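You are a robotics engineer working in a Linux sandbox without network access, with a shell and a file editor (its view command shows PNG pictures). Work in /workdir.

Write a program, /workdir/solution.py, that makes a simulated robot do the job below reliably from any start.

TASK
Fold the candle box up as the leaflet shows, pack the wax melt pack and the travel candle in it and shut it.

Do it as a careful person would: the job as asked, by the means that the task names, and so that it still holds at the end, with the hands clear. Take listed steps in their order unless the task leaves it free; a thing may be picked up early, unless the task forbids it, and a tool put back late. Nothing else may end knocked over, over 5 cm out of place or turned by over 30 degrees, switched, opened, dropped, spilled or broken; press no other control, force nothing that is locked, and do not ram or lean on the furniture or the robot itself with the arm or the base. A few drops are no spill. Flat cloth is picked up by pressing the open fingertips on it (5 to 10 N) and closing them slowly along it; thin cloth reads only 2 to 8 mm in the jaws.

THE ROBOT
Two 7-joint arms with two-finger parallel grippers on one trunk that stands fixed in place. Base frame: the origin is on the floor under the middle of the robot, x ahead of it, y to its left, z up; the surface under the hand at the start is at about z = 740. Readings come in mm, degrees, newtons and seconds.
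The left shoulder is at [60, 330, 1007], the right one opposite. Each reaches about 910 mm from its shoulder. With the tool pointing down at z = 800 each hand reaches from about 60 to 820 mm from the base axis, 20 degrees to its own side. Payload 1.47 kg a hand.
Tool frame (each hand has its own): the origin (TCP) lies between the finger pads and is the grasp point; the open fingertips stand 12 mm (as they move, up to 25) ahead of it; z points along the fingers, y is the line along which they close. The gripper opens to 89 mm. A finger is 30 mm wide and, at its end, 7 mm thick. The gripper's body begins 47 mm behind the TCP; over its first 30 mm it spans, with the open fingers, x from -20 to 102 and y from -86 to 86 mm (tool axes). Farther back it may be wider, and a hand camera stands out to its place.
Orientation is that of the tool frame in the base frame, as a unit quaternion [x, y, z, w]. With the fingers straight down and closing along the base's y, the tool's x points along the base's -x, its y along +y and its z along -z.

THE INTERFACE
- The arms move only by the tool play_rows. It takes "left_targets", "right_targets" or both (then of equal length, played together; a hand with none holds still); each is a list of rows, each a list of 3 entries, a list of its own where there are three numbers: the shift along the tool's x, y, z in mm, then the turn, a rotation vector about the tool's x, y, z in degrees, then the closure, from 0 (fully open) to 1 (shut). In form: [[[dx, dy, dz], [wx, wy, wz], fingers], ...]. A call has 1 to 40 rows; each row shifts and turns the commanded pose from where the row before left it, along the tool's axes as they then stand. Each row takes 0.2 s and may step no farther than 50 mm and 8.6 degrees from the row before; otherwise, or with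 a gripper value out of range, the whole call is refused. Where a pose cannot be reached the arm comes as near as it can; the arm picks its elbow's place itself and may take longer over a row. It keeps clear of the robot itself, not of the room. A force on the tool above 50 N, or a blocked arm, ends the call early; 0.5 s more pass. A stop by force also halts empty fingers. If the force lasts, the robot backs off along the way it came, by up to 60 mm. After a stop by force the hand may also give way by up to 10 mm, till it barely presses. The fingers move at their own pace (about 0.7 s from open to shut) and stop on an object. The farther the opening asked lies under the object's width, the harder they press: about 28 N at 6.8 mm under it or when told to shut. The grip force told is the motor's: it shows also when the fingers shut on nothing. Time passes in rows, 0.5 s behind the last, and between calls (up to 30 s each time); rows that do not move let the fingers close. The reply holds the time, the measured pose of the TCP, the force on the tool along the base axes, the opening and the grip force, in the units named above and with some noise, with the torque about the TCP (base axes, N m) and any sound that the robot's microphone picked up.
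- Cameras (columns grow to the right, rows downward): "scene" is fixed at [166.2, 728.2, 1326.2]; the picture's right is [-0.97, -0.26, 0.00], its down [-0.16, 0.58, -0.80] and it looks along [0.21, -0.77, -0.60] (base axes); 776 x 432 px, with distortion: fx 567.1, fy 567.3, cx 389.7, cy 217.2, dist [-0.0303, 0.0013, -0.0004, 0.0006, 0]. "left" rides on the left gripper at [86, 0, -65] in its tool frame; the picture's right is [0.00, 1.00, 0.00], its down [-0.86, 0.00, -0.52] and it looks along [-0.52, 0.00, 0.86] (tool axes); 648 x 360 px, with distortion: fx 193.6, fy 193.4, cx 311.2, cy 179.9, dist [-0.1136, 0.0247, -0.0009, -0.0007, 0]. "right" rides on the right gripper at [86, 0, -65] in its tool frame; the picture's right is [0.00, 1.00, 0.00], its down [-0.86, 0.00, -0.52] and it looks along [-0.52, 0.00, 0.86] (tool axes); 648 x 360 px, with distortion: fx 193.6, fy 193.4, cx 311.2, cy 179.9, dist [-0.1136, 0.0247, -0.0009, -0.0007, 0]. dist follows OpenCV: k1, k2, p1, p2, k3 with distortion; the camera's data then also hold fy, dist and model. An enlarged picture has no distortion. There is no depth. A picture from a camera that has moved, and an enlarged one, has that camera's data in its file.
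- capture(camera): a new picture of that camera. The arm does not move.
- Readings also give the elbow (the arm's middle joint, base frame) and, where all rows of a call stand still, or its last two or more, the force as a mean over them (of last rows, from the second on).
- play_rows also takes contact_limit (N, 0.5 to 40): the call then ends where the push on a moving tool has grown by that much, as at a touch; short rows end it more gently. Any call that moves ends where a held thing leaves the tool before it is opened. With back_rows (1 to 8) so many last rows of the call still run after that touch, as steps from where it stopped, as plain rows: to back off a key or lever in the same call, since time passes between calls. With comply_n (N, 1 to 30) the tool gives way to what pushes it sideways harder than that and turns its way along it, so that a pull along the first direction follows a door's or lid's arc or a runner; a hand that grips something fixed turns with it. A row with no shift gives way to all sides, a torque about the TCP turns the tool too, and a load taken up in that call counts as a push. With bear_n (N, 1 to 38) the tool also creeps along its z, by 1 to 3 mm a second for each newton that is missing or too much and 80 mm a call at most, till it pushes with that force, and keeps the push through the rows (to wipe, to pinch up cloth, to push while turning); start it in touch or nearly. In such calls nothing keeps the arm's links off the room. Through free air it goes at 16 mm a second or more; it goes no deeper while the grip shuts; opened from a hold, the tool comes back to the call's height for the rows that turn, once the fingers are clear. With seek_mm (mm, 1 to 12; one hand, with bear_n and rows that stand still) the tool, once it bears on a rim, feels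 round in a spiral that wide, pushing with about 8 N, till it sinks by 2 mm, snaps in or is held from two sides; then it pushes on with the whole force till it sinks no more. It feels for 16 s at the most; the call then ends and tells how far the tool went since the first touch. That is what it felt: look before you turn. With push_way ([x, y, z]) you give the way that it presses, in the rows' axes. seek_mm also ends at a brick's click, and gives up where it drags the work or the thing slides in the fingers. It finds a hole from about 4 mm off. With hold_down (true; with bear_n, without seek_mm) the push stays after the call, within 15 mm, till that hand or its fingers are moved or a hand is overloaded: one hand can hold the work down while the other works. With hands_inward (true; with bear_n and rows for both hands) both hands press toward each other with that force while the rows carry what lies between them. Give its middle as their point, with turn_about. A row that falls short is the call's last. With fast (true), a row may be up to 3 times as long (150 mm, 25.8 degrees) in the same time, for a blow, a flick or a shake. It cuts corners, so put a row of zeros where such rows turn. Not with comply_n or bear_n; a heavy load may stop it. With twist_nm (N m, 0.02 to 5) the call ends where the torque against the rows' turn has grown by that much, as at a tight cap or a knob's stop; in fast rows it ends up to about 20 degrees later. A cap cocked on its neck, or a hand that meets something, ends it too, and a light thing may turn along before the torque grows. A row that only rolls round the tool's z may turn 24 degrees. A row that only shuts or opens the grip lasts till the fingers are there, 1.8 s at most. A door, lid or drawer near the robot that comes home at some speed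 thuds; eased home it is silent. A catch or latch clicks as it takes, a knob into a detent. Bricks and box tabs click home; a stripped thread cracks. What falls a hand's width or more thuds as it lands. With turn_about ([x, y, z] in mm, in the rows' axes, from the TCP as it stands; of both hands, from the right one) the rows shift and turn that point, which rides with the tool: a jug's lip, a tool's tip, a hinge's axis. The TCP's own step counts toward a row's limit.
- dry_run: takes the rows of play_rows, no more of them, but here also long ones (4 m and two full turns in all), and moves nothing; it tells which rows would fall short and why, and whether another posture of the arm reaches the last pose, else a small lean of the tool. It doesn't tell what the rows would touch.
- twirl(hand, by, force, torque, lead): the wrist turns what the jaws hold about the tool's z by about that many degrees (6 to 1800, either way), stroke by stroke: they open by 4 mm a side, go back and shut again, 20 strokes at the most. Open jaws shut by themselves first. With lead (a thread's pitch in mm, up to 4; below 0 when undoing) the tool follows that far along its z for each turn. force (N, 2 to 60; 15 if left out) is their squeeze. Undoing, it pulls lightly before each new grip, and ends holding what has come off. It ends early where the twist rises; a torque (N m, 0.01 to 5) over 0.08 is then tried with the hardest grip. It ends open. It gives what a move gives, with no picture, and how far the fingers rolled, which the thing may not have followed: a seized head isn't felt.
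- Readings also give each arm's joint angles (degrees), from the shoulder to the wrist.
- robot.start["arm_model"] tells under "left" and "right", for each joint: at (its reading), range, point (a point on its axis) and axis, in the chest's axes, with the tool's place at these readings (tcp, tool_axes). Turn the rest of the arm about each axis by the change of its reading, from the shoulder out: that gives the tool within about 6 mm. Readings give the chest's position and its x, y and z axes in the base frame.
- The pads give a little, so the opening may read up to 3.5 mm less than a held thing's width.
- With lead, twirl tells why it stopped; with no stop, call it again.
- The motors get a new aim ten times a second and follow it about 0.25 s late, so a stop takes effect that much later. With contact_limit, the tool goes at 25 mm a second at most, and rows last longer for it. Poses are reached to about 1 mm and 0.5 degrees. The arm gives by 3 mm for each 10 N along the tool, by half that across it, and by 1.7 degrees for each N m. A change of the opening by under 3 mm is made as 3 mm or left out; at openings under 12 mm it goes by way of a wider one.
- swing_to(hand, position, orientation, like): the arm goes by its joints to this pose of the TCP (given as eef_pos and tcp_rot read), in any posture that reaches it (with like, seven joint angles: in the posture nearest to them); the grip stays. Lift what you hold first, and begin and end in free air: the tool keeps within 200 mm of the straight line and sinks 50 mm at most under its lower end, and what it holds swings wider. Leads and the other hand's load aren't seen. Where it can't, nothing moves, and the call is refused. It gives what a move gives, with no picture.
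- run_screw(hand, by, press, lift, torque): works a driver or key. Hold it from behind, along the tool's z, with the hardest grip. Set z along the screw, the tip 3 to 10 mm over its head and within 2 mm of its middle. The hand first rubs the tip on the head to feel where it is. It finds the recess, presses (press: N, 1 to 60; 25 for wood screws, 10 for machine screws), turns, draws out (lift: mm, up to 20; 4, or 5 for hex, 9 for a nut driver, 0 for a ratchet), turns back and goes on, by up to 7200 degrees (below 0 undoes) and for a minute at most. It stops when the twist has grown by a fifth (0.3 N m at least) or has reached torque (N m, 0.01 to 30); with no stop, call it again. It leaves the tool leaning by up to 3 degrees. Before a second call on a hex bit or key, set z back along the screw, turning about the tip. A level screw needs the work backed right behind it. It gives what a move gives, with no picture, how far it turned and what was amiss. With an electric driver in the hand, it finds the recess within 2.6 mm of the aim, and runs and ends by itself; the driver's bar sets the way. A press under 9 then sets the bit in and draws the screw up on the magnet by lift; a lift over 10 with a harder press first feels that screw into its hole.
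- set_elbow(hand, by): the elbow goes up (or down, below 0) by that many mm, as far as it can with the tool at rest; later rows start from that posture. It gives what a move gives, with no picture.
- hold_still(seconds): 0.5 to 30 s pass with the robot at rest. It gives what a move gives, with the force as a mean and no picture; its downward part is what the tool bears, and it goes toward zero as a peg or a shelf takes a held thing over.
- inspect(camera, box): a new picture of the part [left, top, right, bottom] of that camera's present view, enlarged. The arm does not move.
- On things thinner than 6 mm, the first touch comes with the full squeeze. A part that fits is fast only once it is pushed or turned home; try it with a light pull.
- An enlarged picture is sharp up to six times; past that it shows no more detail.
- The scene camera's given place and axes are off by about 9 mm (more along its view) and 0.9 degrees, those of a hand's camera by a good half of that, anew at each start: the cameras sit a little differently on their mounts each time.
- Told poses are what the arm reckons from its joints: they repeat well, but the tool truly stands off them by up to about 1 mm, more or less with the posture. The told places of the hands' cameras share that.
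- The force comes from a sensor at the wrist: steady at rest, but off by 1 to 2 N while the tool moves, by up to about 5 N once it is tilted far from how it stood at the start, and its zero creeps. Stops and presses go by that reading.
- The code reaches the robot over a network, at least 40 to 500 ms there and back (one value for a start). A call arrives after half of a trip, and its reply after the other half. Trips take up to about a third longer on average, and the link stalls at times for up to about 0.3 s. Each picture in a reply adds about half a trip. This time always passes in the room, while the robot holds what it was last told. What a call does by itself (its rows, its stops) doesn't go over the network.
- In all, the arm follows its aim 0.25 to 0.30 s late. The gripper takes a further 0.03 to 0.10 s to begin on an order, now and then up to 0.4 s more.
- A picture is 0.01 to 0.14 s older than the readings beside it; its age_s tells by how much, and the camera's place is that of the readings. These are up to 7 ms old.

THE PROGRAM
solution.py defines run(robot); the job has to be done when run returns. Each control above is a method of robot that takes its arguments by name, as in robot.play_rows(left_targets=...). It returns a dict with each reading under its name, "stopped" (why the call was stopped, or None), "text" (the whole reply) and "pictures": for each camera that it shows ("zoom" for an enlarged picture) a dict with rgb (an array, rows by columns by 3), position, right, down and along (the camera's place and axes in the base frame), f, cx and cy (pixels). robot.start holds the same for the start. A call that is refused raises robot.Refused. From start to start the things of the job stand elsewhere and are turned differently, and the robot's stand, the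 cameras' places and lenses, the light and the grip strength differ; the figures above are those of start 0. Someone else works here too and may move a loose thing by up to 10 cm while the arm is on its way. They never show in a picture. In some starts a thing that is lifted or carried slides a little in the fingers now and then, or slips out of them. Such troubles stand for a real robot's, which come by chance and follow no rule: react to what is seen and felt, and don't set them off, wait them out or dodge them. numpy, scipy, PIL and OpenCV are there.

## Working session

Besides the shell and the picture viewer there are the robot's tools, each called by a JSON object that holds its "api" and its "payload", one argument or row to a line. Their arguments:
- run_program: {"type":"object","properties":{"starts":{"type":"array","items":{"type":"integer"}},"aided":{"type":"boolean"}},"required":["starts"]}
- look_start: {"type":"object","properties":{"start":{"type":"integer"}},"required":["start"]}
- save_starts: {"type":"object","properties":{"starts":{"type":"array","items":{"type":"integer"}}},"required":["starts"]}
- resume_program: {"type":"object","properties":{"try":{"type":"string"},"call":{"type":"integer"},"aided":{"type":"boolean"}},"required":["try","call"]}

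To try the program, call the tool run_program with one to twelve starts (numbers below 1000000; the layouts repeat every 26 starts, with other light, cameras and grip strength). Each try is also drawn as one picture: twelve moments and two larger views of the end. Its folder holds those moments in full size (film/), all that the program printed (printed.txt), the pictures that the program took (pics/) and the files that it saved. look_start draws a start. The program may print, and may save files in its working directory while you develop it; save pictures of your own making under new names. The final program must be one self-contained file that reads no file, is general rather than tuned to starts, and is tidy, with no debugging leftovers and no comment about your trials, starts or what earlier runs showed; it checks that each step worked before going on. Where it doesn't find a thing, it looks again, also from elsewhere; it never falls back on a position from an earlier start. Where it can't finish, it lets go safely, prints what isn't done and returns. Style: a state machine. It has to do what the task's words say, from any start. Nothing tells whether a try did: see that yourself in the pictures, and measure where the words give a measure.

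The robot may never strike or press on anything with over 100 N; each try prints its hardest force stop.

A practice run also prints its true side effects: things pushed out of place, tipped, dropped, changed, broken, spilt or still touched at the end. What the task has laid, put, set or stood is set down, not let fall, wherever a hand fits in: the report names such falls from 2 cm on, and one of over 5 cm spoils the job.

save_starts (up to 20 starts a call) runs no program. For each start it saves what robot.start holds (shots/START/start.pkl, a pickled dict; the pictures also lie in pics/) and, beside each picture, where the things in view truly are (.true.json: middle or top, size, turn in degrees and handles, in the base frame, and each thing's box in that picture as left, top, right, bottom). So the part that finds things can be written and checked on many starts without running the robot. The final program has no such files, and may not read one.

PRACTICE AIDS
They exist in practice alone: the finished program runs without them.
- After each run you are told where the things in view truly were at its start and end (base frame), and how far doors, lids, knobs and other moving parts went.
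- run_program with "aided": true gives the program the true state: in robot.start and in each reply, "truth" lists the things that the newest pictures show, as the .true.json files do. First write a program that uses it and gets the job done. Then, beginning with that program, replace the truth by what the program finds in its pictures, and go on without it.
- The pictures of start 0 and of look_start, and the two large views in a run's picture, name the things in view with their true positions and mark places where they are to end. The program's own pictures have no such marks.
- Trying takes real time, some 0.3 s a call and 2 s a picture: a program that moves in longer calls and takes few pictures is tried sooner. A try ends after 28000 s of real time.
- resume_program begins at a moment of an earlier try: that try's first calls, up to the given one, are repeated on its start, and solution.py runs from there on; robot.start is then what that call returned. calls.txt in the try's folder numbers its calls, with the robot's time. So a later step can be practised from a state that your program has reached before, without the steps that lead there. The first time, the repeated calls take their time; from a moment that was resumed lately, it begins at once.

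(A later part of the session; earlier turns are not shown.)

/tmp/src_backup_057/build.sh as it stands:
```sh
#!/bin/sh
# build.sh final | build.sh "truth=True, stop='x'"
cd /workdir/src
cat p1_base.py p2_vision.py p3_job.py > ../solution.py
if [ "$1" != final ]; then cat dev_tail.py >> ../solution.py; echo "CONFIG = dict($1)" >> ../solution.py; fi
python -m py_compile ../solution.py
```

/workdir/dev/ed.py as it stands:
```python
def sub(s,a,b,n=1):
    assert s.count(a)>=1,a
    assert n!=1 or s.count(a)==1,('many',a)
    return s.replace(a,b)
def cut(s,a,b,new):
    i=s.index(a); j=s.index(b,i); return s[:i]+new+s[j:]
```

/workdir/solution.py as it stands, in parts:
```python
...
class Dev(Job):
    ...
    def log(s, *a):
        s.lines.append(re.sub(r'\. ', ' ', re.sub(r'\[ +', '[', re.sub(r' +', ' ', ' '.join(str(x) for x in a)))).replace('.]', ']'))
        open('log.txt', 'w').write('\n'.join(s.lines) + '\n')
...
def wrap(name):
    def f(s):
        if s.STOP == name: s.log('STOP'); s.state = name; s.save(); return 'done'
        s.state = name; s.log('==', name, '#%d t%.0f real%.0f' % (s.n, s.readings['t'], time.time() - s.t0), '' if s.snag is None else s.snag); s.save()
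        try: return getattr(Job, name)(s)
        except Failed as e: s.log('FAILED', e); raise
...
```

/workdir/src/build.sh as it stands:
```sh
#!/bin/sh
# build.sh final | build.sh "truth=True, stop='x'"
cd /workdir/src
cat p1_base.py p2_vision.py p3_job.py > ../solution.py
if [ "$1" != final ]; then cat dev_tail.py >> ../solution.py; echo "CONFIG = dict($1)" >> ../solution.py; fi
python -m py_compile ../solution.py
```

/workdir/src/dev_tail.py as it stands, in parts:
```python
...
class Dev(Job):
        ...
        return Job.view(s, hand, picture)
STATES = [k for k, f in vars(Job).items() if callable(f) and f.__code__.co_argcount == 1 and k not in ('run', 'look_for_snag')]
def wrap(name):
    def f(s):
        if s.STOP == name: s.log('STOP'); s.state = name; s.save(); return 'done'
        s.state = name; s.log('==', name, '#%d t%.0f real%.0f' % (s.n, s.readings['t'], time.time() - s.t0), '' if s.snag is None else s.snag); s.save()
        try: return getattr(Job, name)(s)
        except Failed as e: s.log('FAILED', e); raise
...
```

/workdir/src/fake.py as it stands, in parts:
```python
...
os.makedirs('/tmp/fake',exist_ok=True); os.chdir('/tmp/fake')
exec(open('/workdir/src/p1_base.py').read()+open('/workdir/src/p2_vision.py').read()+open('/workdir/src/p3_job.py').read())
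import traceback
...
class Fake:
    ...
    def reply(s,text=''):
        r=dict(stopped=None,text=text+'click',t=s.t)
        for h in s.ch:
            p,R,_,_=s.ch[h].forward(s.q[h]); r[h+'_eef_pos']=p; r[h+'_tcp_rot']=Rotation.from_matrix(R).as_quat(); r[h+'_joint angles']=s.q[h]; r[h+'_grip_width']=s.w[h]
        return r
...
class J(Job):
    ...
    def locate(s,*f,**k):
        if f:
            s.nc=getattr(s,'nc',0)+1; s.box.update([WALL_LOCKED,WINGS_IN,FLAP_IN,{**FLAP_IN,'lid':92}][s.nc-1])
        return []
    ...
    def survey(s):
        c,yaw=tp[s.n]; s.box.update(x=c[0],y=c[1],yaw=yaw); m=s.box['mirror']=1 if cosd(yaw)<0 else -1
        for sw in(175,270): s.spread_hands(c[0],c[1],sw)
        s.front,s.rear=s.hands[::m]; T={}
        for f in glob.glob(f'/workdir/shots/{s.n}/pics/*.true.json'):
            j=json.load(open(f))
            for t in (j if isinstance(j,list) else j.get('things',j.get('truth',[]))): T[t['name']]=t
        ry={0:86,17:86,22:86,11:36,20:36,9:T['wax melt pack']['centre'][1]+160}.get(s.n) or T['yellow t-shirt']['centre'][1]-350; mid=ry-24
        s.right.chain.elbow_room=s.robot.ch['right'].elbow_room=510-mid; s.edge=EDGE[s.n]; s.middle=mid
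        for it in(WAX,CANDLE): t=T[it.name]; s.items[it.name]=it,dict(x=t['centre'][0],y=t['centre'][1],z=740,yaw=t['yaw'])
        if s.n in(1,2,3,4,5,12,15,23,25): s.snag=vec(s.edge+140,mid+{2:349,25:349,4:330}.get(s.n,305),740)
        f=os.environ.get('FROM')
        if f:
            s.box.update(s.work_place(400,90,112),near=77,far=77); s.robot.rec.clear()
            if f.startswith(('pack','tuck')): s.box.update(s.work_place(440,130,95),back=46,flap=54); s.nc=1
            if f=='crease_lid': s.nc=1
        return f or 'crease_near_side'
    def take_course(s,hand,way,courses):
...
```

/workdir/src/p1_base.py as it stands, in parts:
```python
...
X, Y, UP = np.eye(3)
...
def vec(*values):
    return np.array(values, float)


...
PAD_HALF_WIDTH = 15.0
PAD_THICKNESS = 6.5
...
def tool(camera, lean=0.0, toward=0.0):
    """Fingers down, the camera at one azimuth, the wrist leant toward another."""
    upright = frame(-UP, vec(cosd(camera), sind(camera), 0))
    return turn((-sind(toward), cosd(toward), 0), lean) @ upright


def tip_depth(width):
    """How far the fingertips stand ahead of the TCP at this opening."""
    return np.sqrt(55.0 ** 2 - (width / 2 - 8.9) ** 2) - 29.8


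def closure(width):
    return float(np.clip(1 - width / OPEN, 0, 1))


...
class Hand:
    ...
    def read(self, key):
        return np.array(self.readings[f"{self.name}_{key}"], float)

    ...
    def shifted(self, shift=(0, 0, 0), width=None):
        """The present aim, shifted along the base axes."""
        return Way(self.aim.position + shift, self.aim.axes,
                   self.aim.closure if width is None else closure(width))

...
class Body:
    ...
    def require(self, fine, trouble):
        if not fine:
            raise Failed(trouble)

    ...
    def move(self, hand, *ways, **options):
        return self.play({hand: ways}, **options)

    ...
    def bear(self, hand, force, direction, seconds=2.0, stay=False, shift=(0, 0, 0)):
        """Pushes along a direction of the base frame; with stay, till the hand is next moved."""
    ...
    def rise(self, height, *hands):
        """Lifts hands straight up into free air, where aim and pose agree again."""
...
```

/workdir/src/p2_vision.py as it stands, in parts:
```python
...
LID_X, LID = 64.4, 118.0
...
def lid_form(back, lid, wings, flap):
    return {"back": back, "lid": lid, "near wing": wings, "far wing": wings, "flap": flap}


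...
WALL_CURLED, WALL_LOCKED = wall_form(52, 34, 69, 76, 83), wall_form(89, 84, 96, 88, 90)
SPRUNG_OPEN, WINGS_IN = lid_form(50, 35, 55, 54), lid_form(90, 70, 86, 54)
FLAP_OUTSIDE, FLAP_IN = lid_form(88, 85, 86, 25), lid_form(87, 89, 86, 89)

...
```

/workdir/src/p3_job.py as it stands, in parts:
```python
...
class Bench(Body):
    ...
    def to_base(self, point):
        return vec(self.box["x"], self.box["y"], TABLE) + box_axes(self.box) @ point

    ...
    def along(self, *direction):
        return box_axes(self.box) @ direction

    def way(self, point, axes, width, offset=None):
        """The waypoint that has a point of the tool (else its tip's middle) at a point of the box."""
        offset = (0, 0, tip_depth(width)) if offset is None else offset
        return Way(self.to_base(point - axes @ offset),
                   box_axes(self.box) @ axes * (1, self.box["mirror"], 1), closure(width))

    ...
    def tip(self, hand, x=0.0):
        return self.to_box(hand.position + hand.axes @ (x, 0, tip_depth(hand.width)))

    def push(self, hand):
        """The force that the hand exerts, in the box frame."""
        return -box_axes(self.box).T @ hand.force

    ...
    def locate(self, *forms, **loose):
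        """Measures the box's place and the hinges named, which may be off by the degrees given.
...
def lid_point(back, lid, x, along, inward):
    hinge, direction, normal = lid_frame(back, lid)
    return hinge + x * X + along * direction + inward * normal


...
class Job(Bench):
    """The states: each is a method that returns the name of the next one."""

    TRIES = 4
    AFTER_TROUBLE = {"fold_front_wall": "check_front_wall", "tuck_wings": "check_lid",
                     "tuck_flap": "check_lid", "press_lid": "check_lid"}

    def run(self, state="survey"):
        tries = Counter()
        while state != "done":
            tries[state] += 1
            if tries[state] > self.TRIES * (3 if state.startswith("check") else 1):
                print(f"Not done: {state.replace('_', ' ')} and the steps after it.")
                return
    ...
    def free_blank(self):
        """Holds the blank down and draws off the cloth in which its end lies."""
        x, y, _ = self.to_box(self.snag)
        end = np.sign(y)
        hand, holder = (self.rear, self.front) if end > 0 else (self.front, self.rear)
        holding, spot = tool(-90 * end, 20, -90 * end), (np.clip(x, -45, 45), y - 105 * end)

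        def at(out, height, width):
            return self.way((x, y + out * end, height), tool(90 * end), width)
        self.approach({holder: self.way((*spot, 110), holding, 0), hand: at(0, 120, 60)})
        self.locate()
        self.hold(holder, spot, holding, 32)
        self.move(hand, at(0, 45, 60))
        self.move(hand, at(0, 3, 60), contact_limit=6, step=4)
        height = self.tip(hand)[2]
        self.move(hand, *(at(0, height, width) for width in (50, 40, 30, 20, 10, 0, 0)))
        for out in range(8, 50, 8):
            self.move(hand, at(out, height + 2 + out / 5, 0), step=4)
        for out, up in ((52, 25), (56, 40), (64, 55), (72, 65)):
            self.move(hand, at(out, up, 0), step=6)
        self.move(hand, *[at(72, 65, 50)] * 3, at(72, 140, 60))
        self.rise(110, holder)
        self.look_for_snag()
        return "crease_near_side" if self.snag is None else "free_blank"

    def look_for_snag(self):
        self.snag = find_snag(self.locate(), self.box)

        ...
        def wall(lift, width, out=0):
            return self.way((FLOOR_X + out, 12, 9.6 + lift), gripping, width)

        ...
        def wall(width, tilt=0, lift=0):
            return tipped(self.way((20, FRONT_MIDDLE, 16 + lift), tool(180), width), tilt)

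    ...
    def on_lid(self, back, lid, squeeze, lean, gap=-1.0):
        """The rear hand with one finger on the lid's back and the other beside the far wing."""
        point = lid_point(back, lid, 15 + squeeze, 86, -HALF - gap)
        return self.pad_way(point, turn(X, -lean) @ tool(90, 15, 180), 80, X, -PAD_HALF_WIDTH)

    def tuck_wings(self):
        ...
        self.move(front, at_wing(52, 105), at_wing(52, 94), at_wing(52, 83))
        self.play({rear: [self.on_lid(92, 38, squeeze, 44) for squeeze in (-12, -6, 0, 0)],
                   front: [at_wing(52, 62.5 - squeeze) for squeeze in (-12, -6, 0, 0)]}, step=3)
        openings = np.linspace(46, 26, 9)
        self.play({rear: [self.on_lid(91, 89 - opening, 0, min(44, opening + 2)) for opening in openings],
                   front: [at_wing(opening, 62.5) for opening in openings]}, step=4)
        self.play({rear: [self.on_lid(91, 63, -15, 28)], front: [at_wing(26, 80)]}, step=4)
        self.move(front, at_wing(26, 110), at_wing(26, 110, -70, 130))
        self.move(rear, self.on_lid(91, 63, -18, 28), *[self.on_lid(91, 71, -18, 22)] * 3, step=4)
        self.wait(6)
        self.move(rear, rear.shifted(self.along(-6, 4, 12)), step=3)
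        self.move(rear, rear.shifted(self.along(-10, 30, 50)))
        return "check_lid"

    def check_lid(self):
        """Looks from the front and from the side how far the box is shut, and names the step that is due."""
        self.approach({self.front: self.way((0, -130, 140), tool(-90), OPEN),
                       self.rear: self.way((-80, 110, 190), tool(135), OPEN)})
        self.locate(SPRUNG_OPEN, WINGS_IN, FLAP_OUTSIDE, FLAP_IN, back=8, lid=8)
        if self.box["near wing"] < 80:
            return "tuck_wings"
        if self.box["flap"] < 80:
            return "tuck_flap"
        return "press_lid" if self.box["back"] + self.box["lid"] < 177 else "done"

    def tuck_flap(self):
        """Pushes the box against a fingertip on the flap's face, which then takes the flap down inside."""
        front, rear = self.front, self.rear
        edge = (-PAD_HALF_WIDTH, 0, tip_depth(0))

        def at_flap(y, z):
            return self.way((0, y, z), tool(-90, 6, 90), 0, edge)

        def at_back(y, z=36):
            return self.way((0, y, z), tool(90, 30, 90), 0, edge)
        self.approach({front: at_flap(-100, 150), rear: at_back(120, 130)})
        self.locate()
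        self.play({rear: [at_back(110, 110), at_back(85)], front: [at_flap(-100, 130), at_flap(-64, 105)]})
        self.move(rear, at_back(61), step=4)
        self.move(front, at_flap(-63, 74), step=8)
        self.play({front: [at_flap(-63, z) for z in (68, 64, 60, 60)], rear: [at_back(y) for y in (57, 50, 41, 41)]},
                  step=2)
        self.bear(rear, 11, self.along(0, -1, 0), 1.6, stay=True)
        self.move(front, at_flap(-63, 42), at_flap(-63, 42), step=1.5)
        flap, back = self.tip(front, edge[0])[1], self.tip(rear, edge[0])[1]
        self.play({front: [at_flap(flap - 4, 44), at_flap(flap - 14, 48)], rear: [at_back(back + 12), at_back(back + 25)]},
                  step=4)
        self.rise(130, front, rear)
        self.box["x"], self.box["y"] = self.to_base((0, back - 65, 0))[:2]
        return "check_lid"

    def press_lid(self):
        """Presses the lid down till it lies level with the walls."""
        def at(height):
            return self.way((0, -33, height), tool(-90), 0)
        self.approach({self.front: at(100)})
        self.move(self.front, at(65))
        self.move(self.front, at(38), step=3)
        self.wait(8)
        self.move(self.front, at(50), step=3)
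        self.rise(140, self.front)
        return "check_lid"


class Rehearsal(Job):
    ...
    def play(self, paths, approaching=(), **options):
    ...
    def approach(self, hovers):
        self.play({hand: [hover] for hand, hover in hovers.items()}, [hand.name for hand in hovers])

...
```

View /tmp/sheet.png

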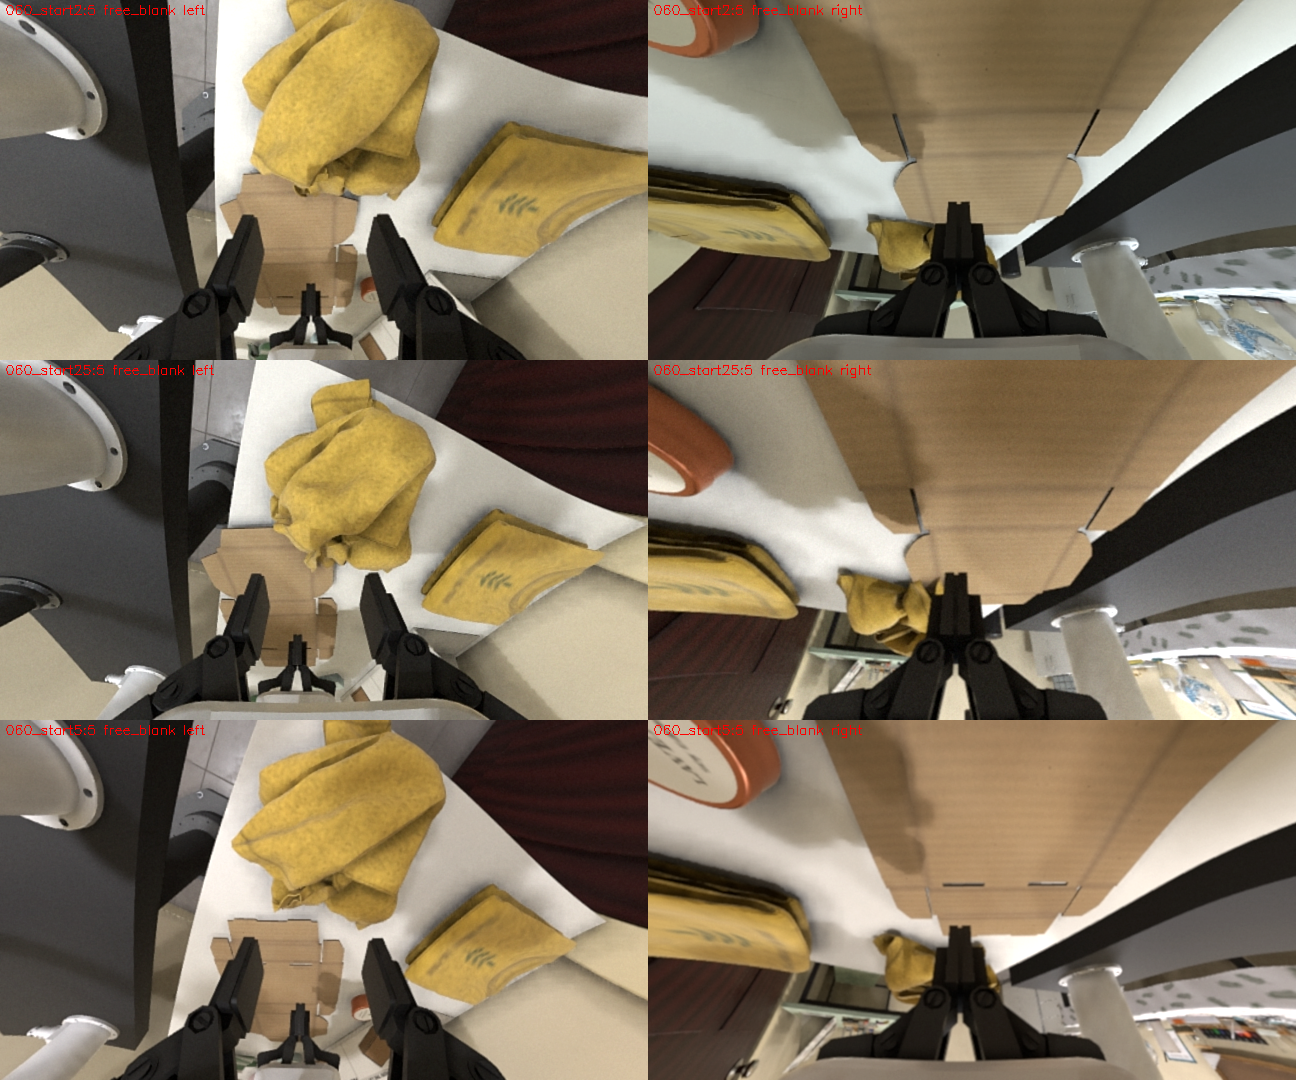

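```bash
cd /workdir
python - <<'E'
exec(open('/workdir/dev/ed.py').read())
p='/workdir/src/p3_job.py'; s=open(p).read()
s=cut(s,'        holding, spot = tool(-90 * end, 20','        self.rise(110, holder)\n        self.look_for_snag()','''        holding, spot = tool(180, 33, -90 * end), (np.clip(x, -50, 50), y - 32 * end)

        def at(out, height, width, aside=0):
            return self.way((x + aside, y + out * end, height), tool(90 * end, 12, 90 * end), width)
        self.approach({holder: self.way((spot[0], spot[1] - 50 * end, 110), holding, 0), hand: at(0, 120, 60)})
        self.locate()
        self.move(hand, at(0, 45, 60))
        self.move(hand, at(0, 5, 60), contact_limit=6, step=4)
        height = self.tip(hand)[2]
        self.move(hand, *(at(0, height, width) for width in (50, 40, 30, 20, 10, 0, 0)))
        self.move(hand, at(8, height + 8, 0), step=4)
        self.move(holder, *(self.way((spot[0], spot[1] - back * end, z), holding, 0) for back, z in ((30, 55), (5, 22), (0, 10))))
        self.bear(holder, 30, -UP, stay=True)
        height += 8
        for _ in range(3):
            while height < 120 and np.linalg.norm(hand.force) < 19 and not isinstance(self, Rehearsal):
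                height += 6 if np.linalg.norm(hand.force) < 3 else 3
                self.move(hand, at(8 + height / 6, height, 0), step=3)
            if height >= 120:
                break
            for out, aside in ((0, 25), (15, 0), (0, -25), (0, 0)):
                self.move(hand, at(8 + height / 6 + out, height, 0, aside), step=5)
        self.move(hand, *[at(40, height, 0)] * 2, *[at(40, height, 50)] * 3, at(40, 150, 60))
        self.move(holder, holder.shifted(self.along(0, -30 * end, 50)))
''')
s=sub(s,'''[self.on_lid(91, 71, -18, 22)] * 3''','''[self.on_lid(91, 69, -18, 22)] * 3''')
s=cut(s,'''        self.locate(SPRUNG_OPEN, WINGS_IN, FLAP_OUTSIDE''','''    def press_lid(self):''','''        self.locate(SPRUNG_OPEN, WINGS_IN, FLAP_OUTSIDE, FLAP_IN, back=8, lid=8)
        opening = 180 - self.box["back"] - self.box["lid"]
        if opening < 3:
            return "done"
        if self.box["near wing"] < 80:
            return "tuck_wings"
        if self.box["flap"] < 80:
            return "tuck_flap" if opening > 17 else "raise_lid"
        return "press_lid"

    def at_back(self, y, z=36):
        """The rear hand with a fingertip's edge behind the box."""
        return self.way((0, y, z), tool(90, 30, 90), 0, FINGER_EDGE)

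    def raise_lid(self):
        """Lifts the lid by its flap, so that the flap can swing over the front wall."""
        front, rear = self.front, self.rear

        def under_flap(y, z):
            return self.way((0, y, z), tool(180, 40, -90), 0, (0, PAD_THICKNESS, tip_depth(0)))
        self.approach({front: under_flap(-110, 120), rear: self.at_back(120, 130)})
        self.locate()
        self.play({rear: [self.at_back(110, 110), self.at_back(85)],
                   front: [under_flap(-105, 90), under_flap(-95, 24)]})
        self.play({rear: [self.at_back(65)], front: [under_flap(-68, 24)]}, step=5)
        self.move(front, under_flap(-68, 49), step=3)
        self.play({rear: [self.at_back(85)], front: [under_flap(-95, 49)]}, step=8)
        self.rise(130, front, rear)
        return "check_lid"

    def tuck_flap(self):
        """Folds the flap in with a fingertip on its face, which then takes it down behind the front wall."""
        front, rear = self.front, self.rear
        _, ahead, level = lid_point(self.box["back"], self.box["lid"], 0, LID, 0)

        def at_flap(y, z):
            return self.way((0, y, z), tool(-90, 5, 90), 0, FINGER_EDGE)
        self.approach({front: at_flap(-100, 150), rear: self.at_back(120, 130)})
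        self.locate()
        self.play({rear: [self.at_back(110, 110), self.at_back(85)],
                   front: [at_flap(-100, 130), at_flap(-88, level - 9)]})
        self.move(rear, self.at_back(61), step=4)
        self.move(front, at_flap(ahead - 22, level - 9), step=5)
        self.play({front: [at_flap(ahead + y, level - z) for y, z in ((-14, 12), (-8, 14), (-2, 15), (-2, 15))],
                   rear: [self.at_back(y) for y in (59, 55, 50, 50)]}, step=2)
        self.bear(rear, 11, self.along(0, -1, 0), 1.6, stay=True)
        self.move(front, at_flap(ahead - 2, 60), step=1.5)
        self.require(self.push(front)[2] > -12, "the flap has landed on the front wall")
        self.move(front, *[at_flap(ahead - 2, 42)] * 2, step=1.5)
        flap, back = (self.tip(hand, FINGER_EDGE[0])[1] for hand in (front, rear))
        self.play({front: [at_flap(flap - 4, 44), at_flap(flap - 14, 48)],
                   rear: [self.at_back(back + 12), self.at_back(back + 25)]}, step=4)
        self.rise(130, front, rear)
        self.box["x"], self.box["y"] = self.to_base((0, back - 65, 0))[:2]
        return "check_lid"

''')
s=sub(s,"self.move(self.front, at(38), step=3)","self.move(self.front, at(39.5), step=3)")
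s=sub(s,'''"tuck_flap": "check_lid", "press_lid"''','''"raise_lid": "check_lid", "tuck_flap": "check_lid", "press_lid"''')
open(p,'w').write(s)
p='/workdir/src/p2_vision.py'; s=open(p).read()
s=sub(s,"lid_form(88, 85, 86, 25)","lid_form(87, 81, 86, 52)")
open(p,'w').write(s)
p='/workdir/src/p1_base.py'; s=open(p).read()
s=sub(s,'''def closure(width):''','''FINGER_EDGE = (-PAD_HALF_WIDTH, 0, tip_depth(0))    # the shut fingertips' edge away from the camera


def closure(width):''')
open(p,'w').write(s)
p='/workdir/src/dev_tail.py'; s=open(p).read()
s=sub(s,"if callable(f) and f.__code__.co_argcount == 1","if callable(f) and f.__code__.co_argcount == 1")
open(p,'w').write(s)
p='/workdir/src/fake.py'; s=open(p).read()
s=sub(s,"[WALL_LOCKED,WINGS_IN,FLAP_IN,{**FLAP_IN,'lid':92}]","[WALL_LOCKED,FLAP_OUTSIDE,WINGS_IN,FLAP_IN,{**FLAP_IN,'lid':92}]")
s=sub(s,"        if s.n in(1,2,3,4,5,12,15,23,25): s.snag=vec(s.edge+140,mid+{2:349,25:349,4:330}.get(s.n,305),740)","        if s.n in(1,2,3,4,5,12,15,23,25): s.snag=vec(s.edge+136,mid+286,740)")
s=sub(s,"return f or 'crease_near_side'","return f or ('crease_near_side' if s.snag is None else 'free_blank')")
s=sub(s,"r[h+'_grip_width']=s.w[h]","r[h+'_grip_width']=s.w[h]; r[h+'_contact_force']=[0,0,0]")
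s=sub(s,"    TRIES=1\n","    TRIES=2\n")
open(p,'w').write(s)
E
export OMP_NUM_THREADS=1; (STOP=crease_near_side python src/fake.py 2 3 4 5 15 25 1 12 23 2>&1 | sort | uniq -c; python dev/rep.py 2 3 4 5 15 25 1 12 23; FROM=tuck_wings python src/fake.py 0 2 3 14 16 19 2>&1 | sort | uniq -c; python dev/rep.py 0 2 3 14 16 19) | cut -c1-200
```

```text
      9 The box is folded, packed and shut.
survey wall 2 12#4(:-804) 17#5(:-804)
free_blank j6 1 10#1(R:265)
t 70.86666666666665 swings 0.6666666666666666
      6 The box is folded, packed and shut.
tuck_wings lim 4 -15#0(L4:715) 2#19(L4:715) 5#2(R4:715) 9#14(L4:722)
tuck_wings j6 1 0#0(L:719)
tuck_wings wall 1 16#0(:705)
check_lid lim 4 -1#0(L4:731) 12#2(R4:731) 12#14(L4:731) 13#19(L4:731)
t 146.0 swings 2.0
```

```bash
cd /workdir; sh src/build.sh "truth=False, tries=2"; sed -i 's/^CONFIG = .*/&\nDev.free_blank_once = True/' solution.py; python - <<'E'
p='/workdir/solution.py'; s=open(p).read()
s=s.replace('''        if s.STOP == name:''','''        if name == 'free_blank' and s.state == name: s.log('STILL SNAGGED'); return 'done'
        if s.STOP == name:''')
open(p,'w').write(s)
E
```

```text
(no output)
```

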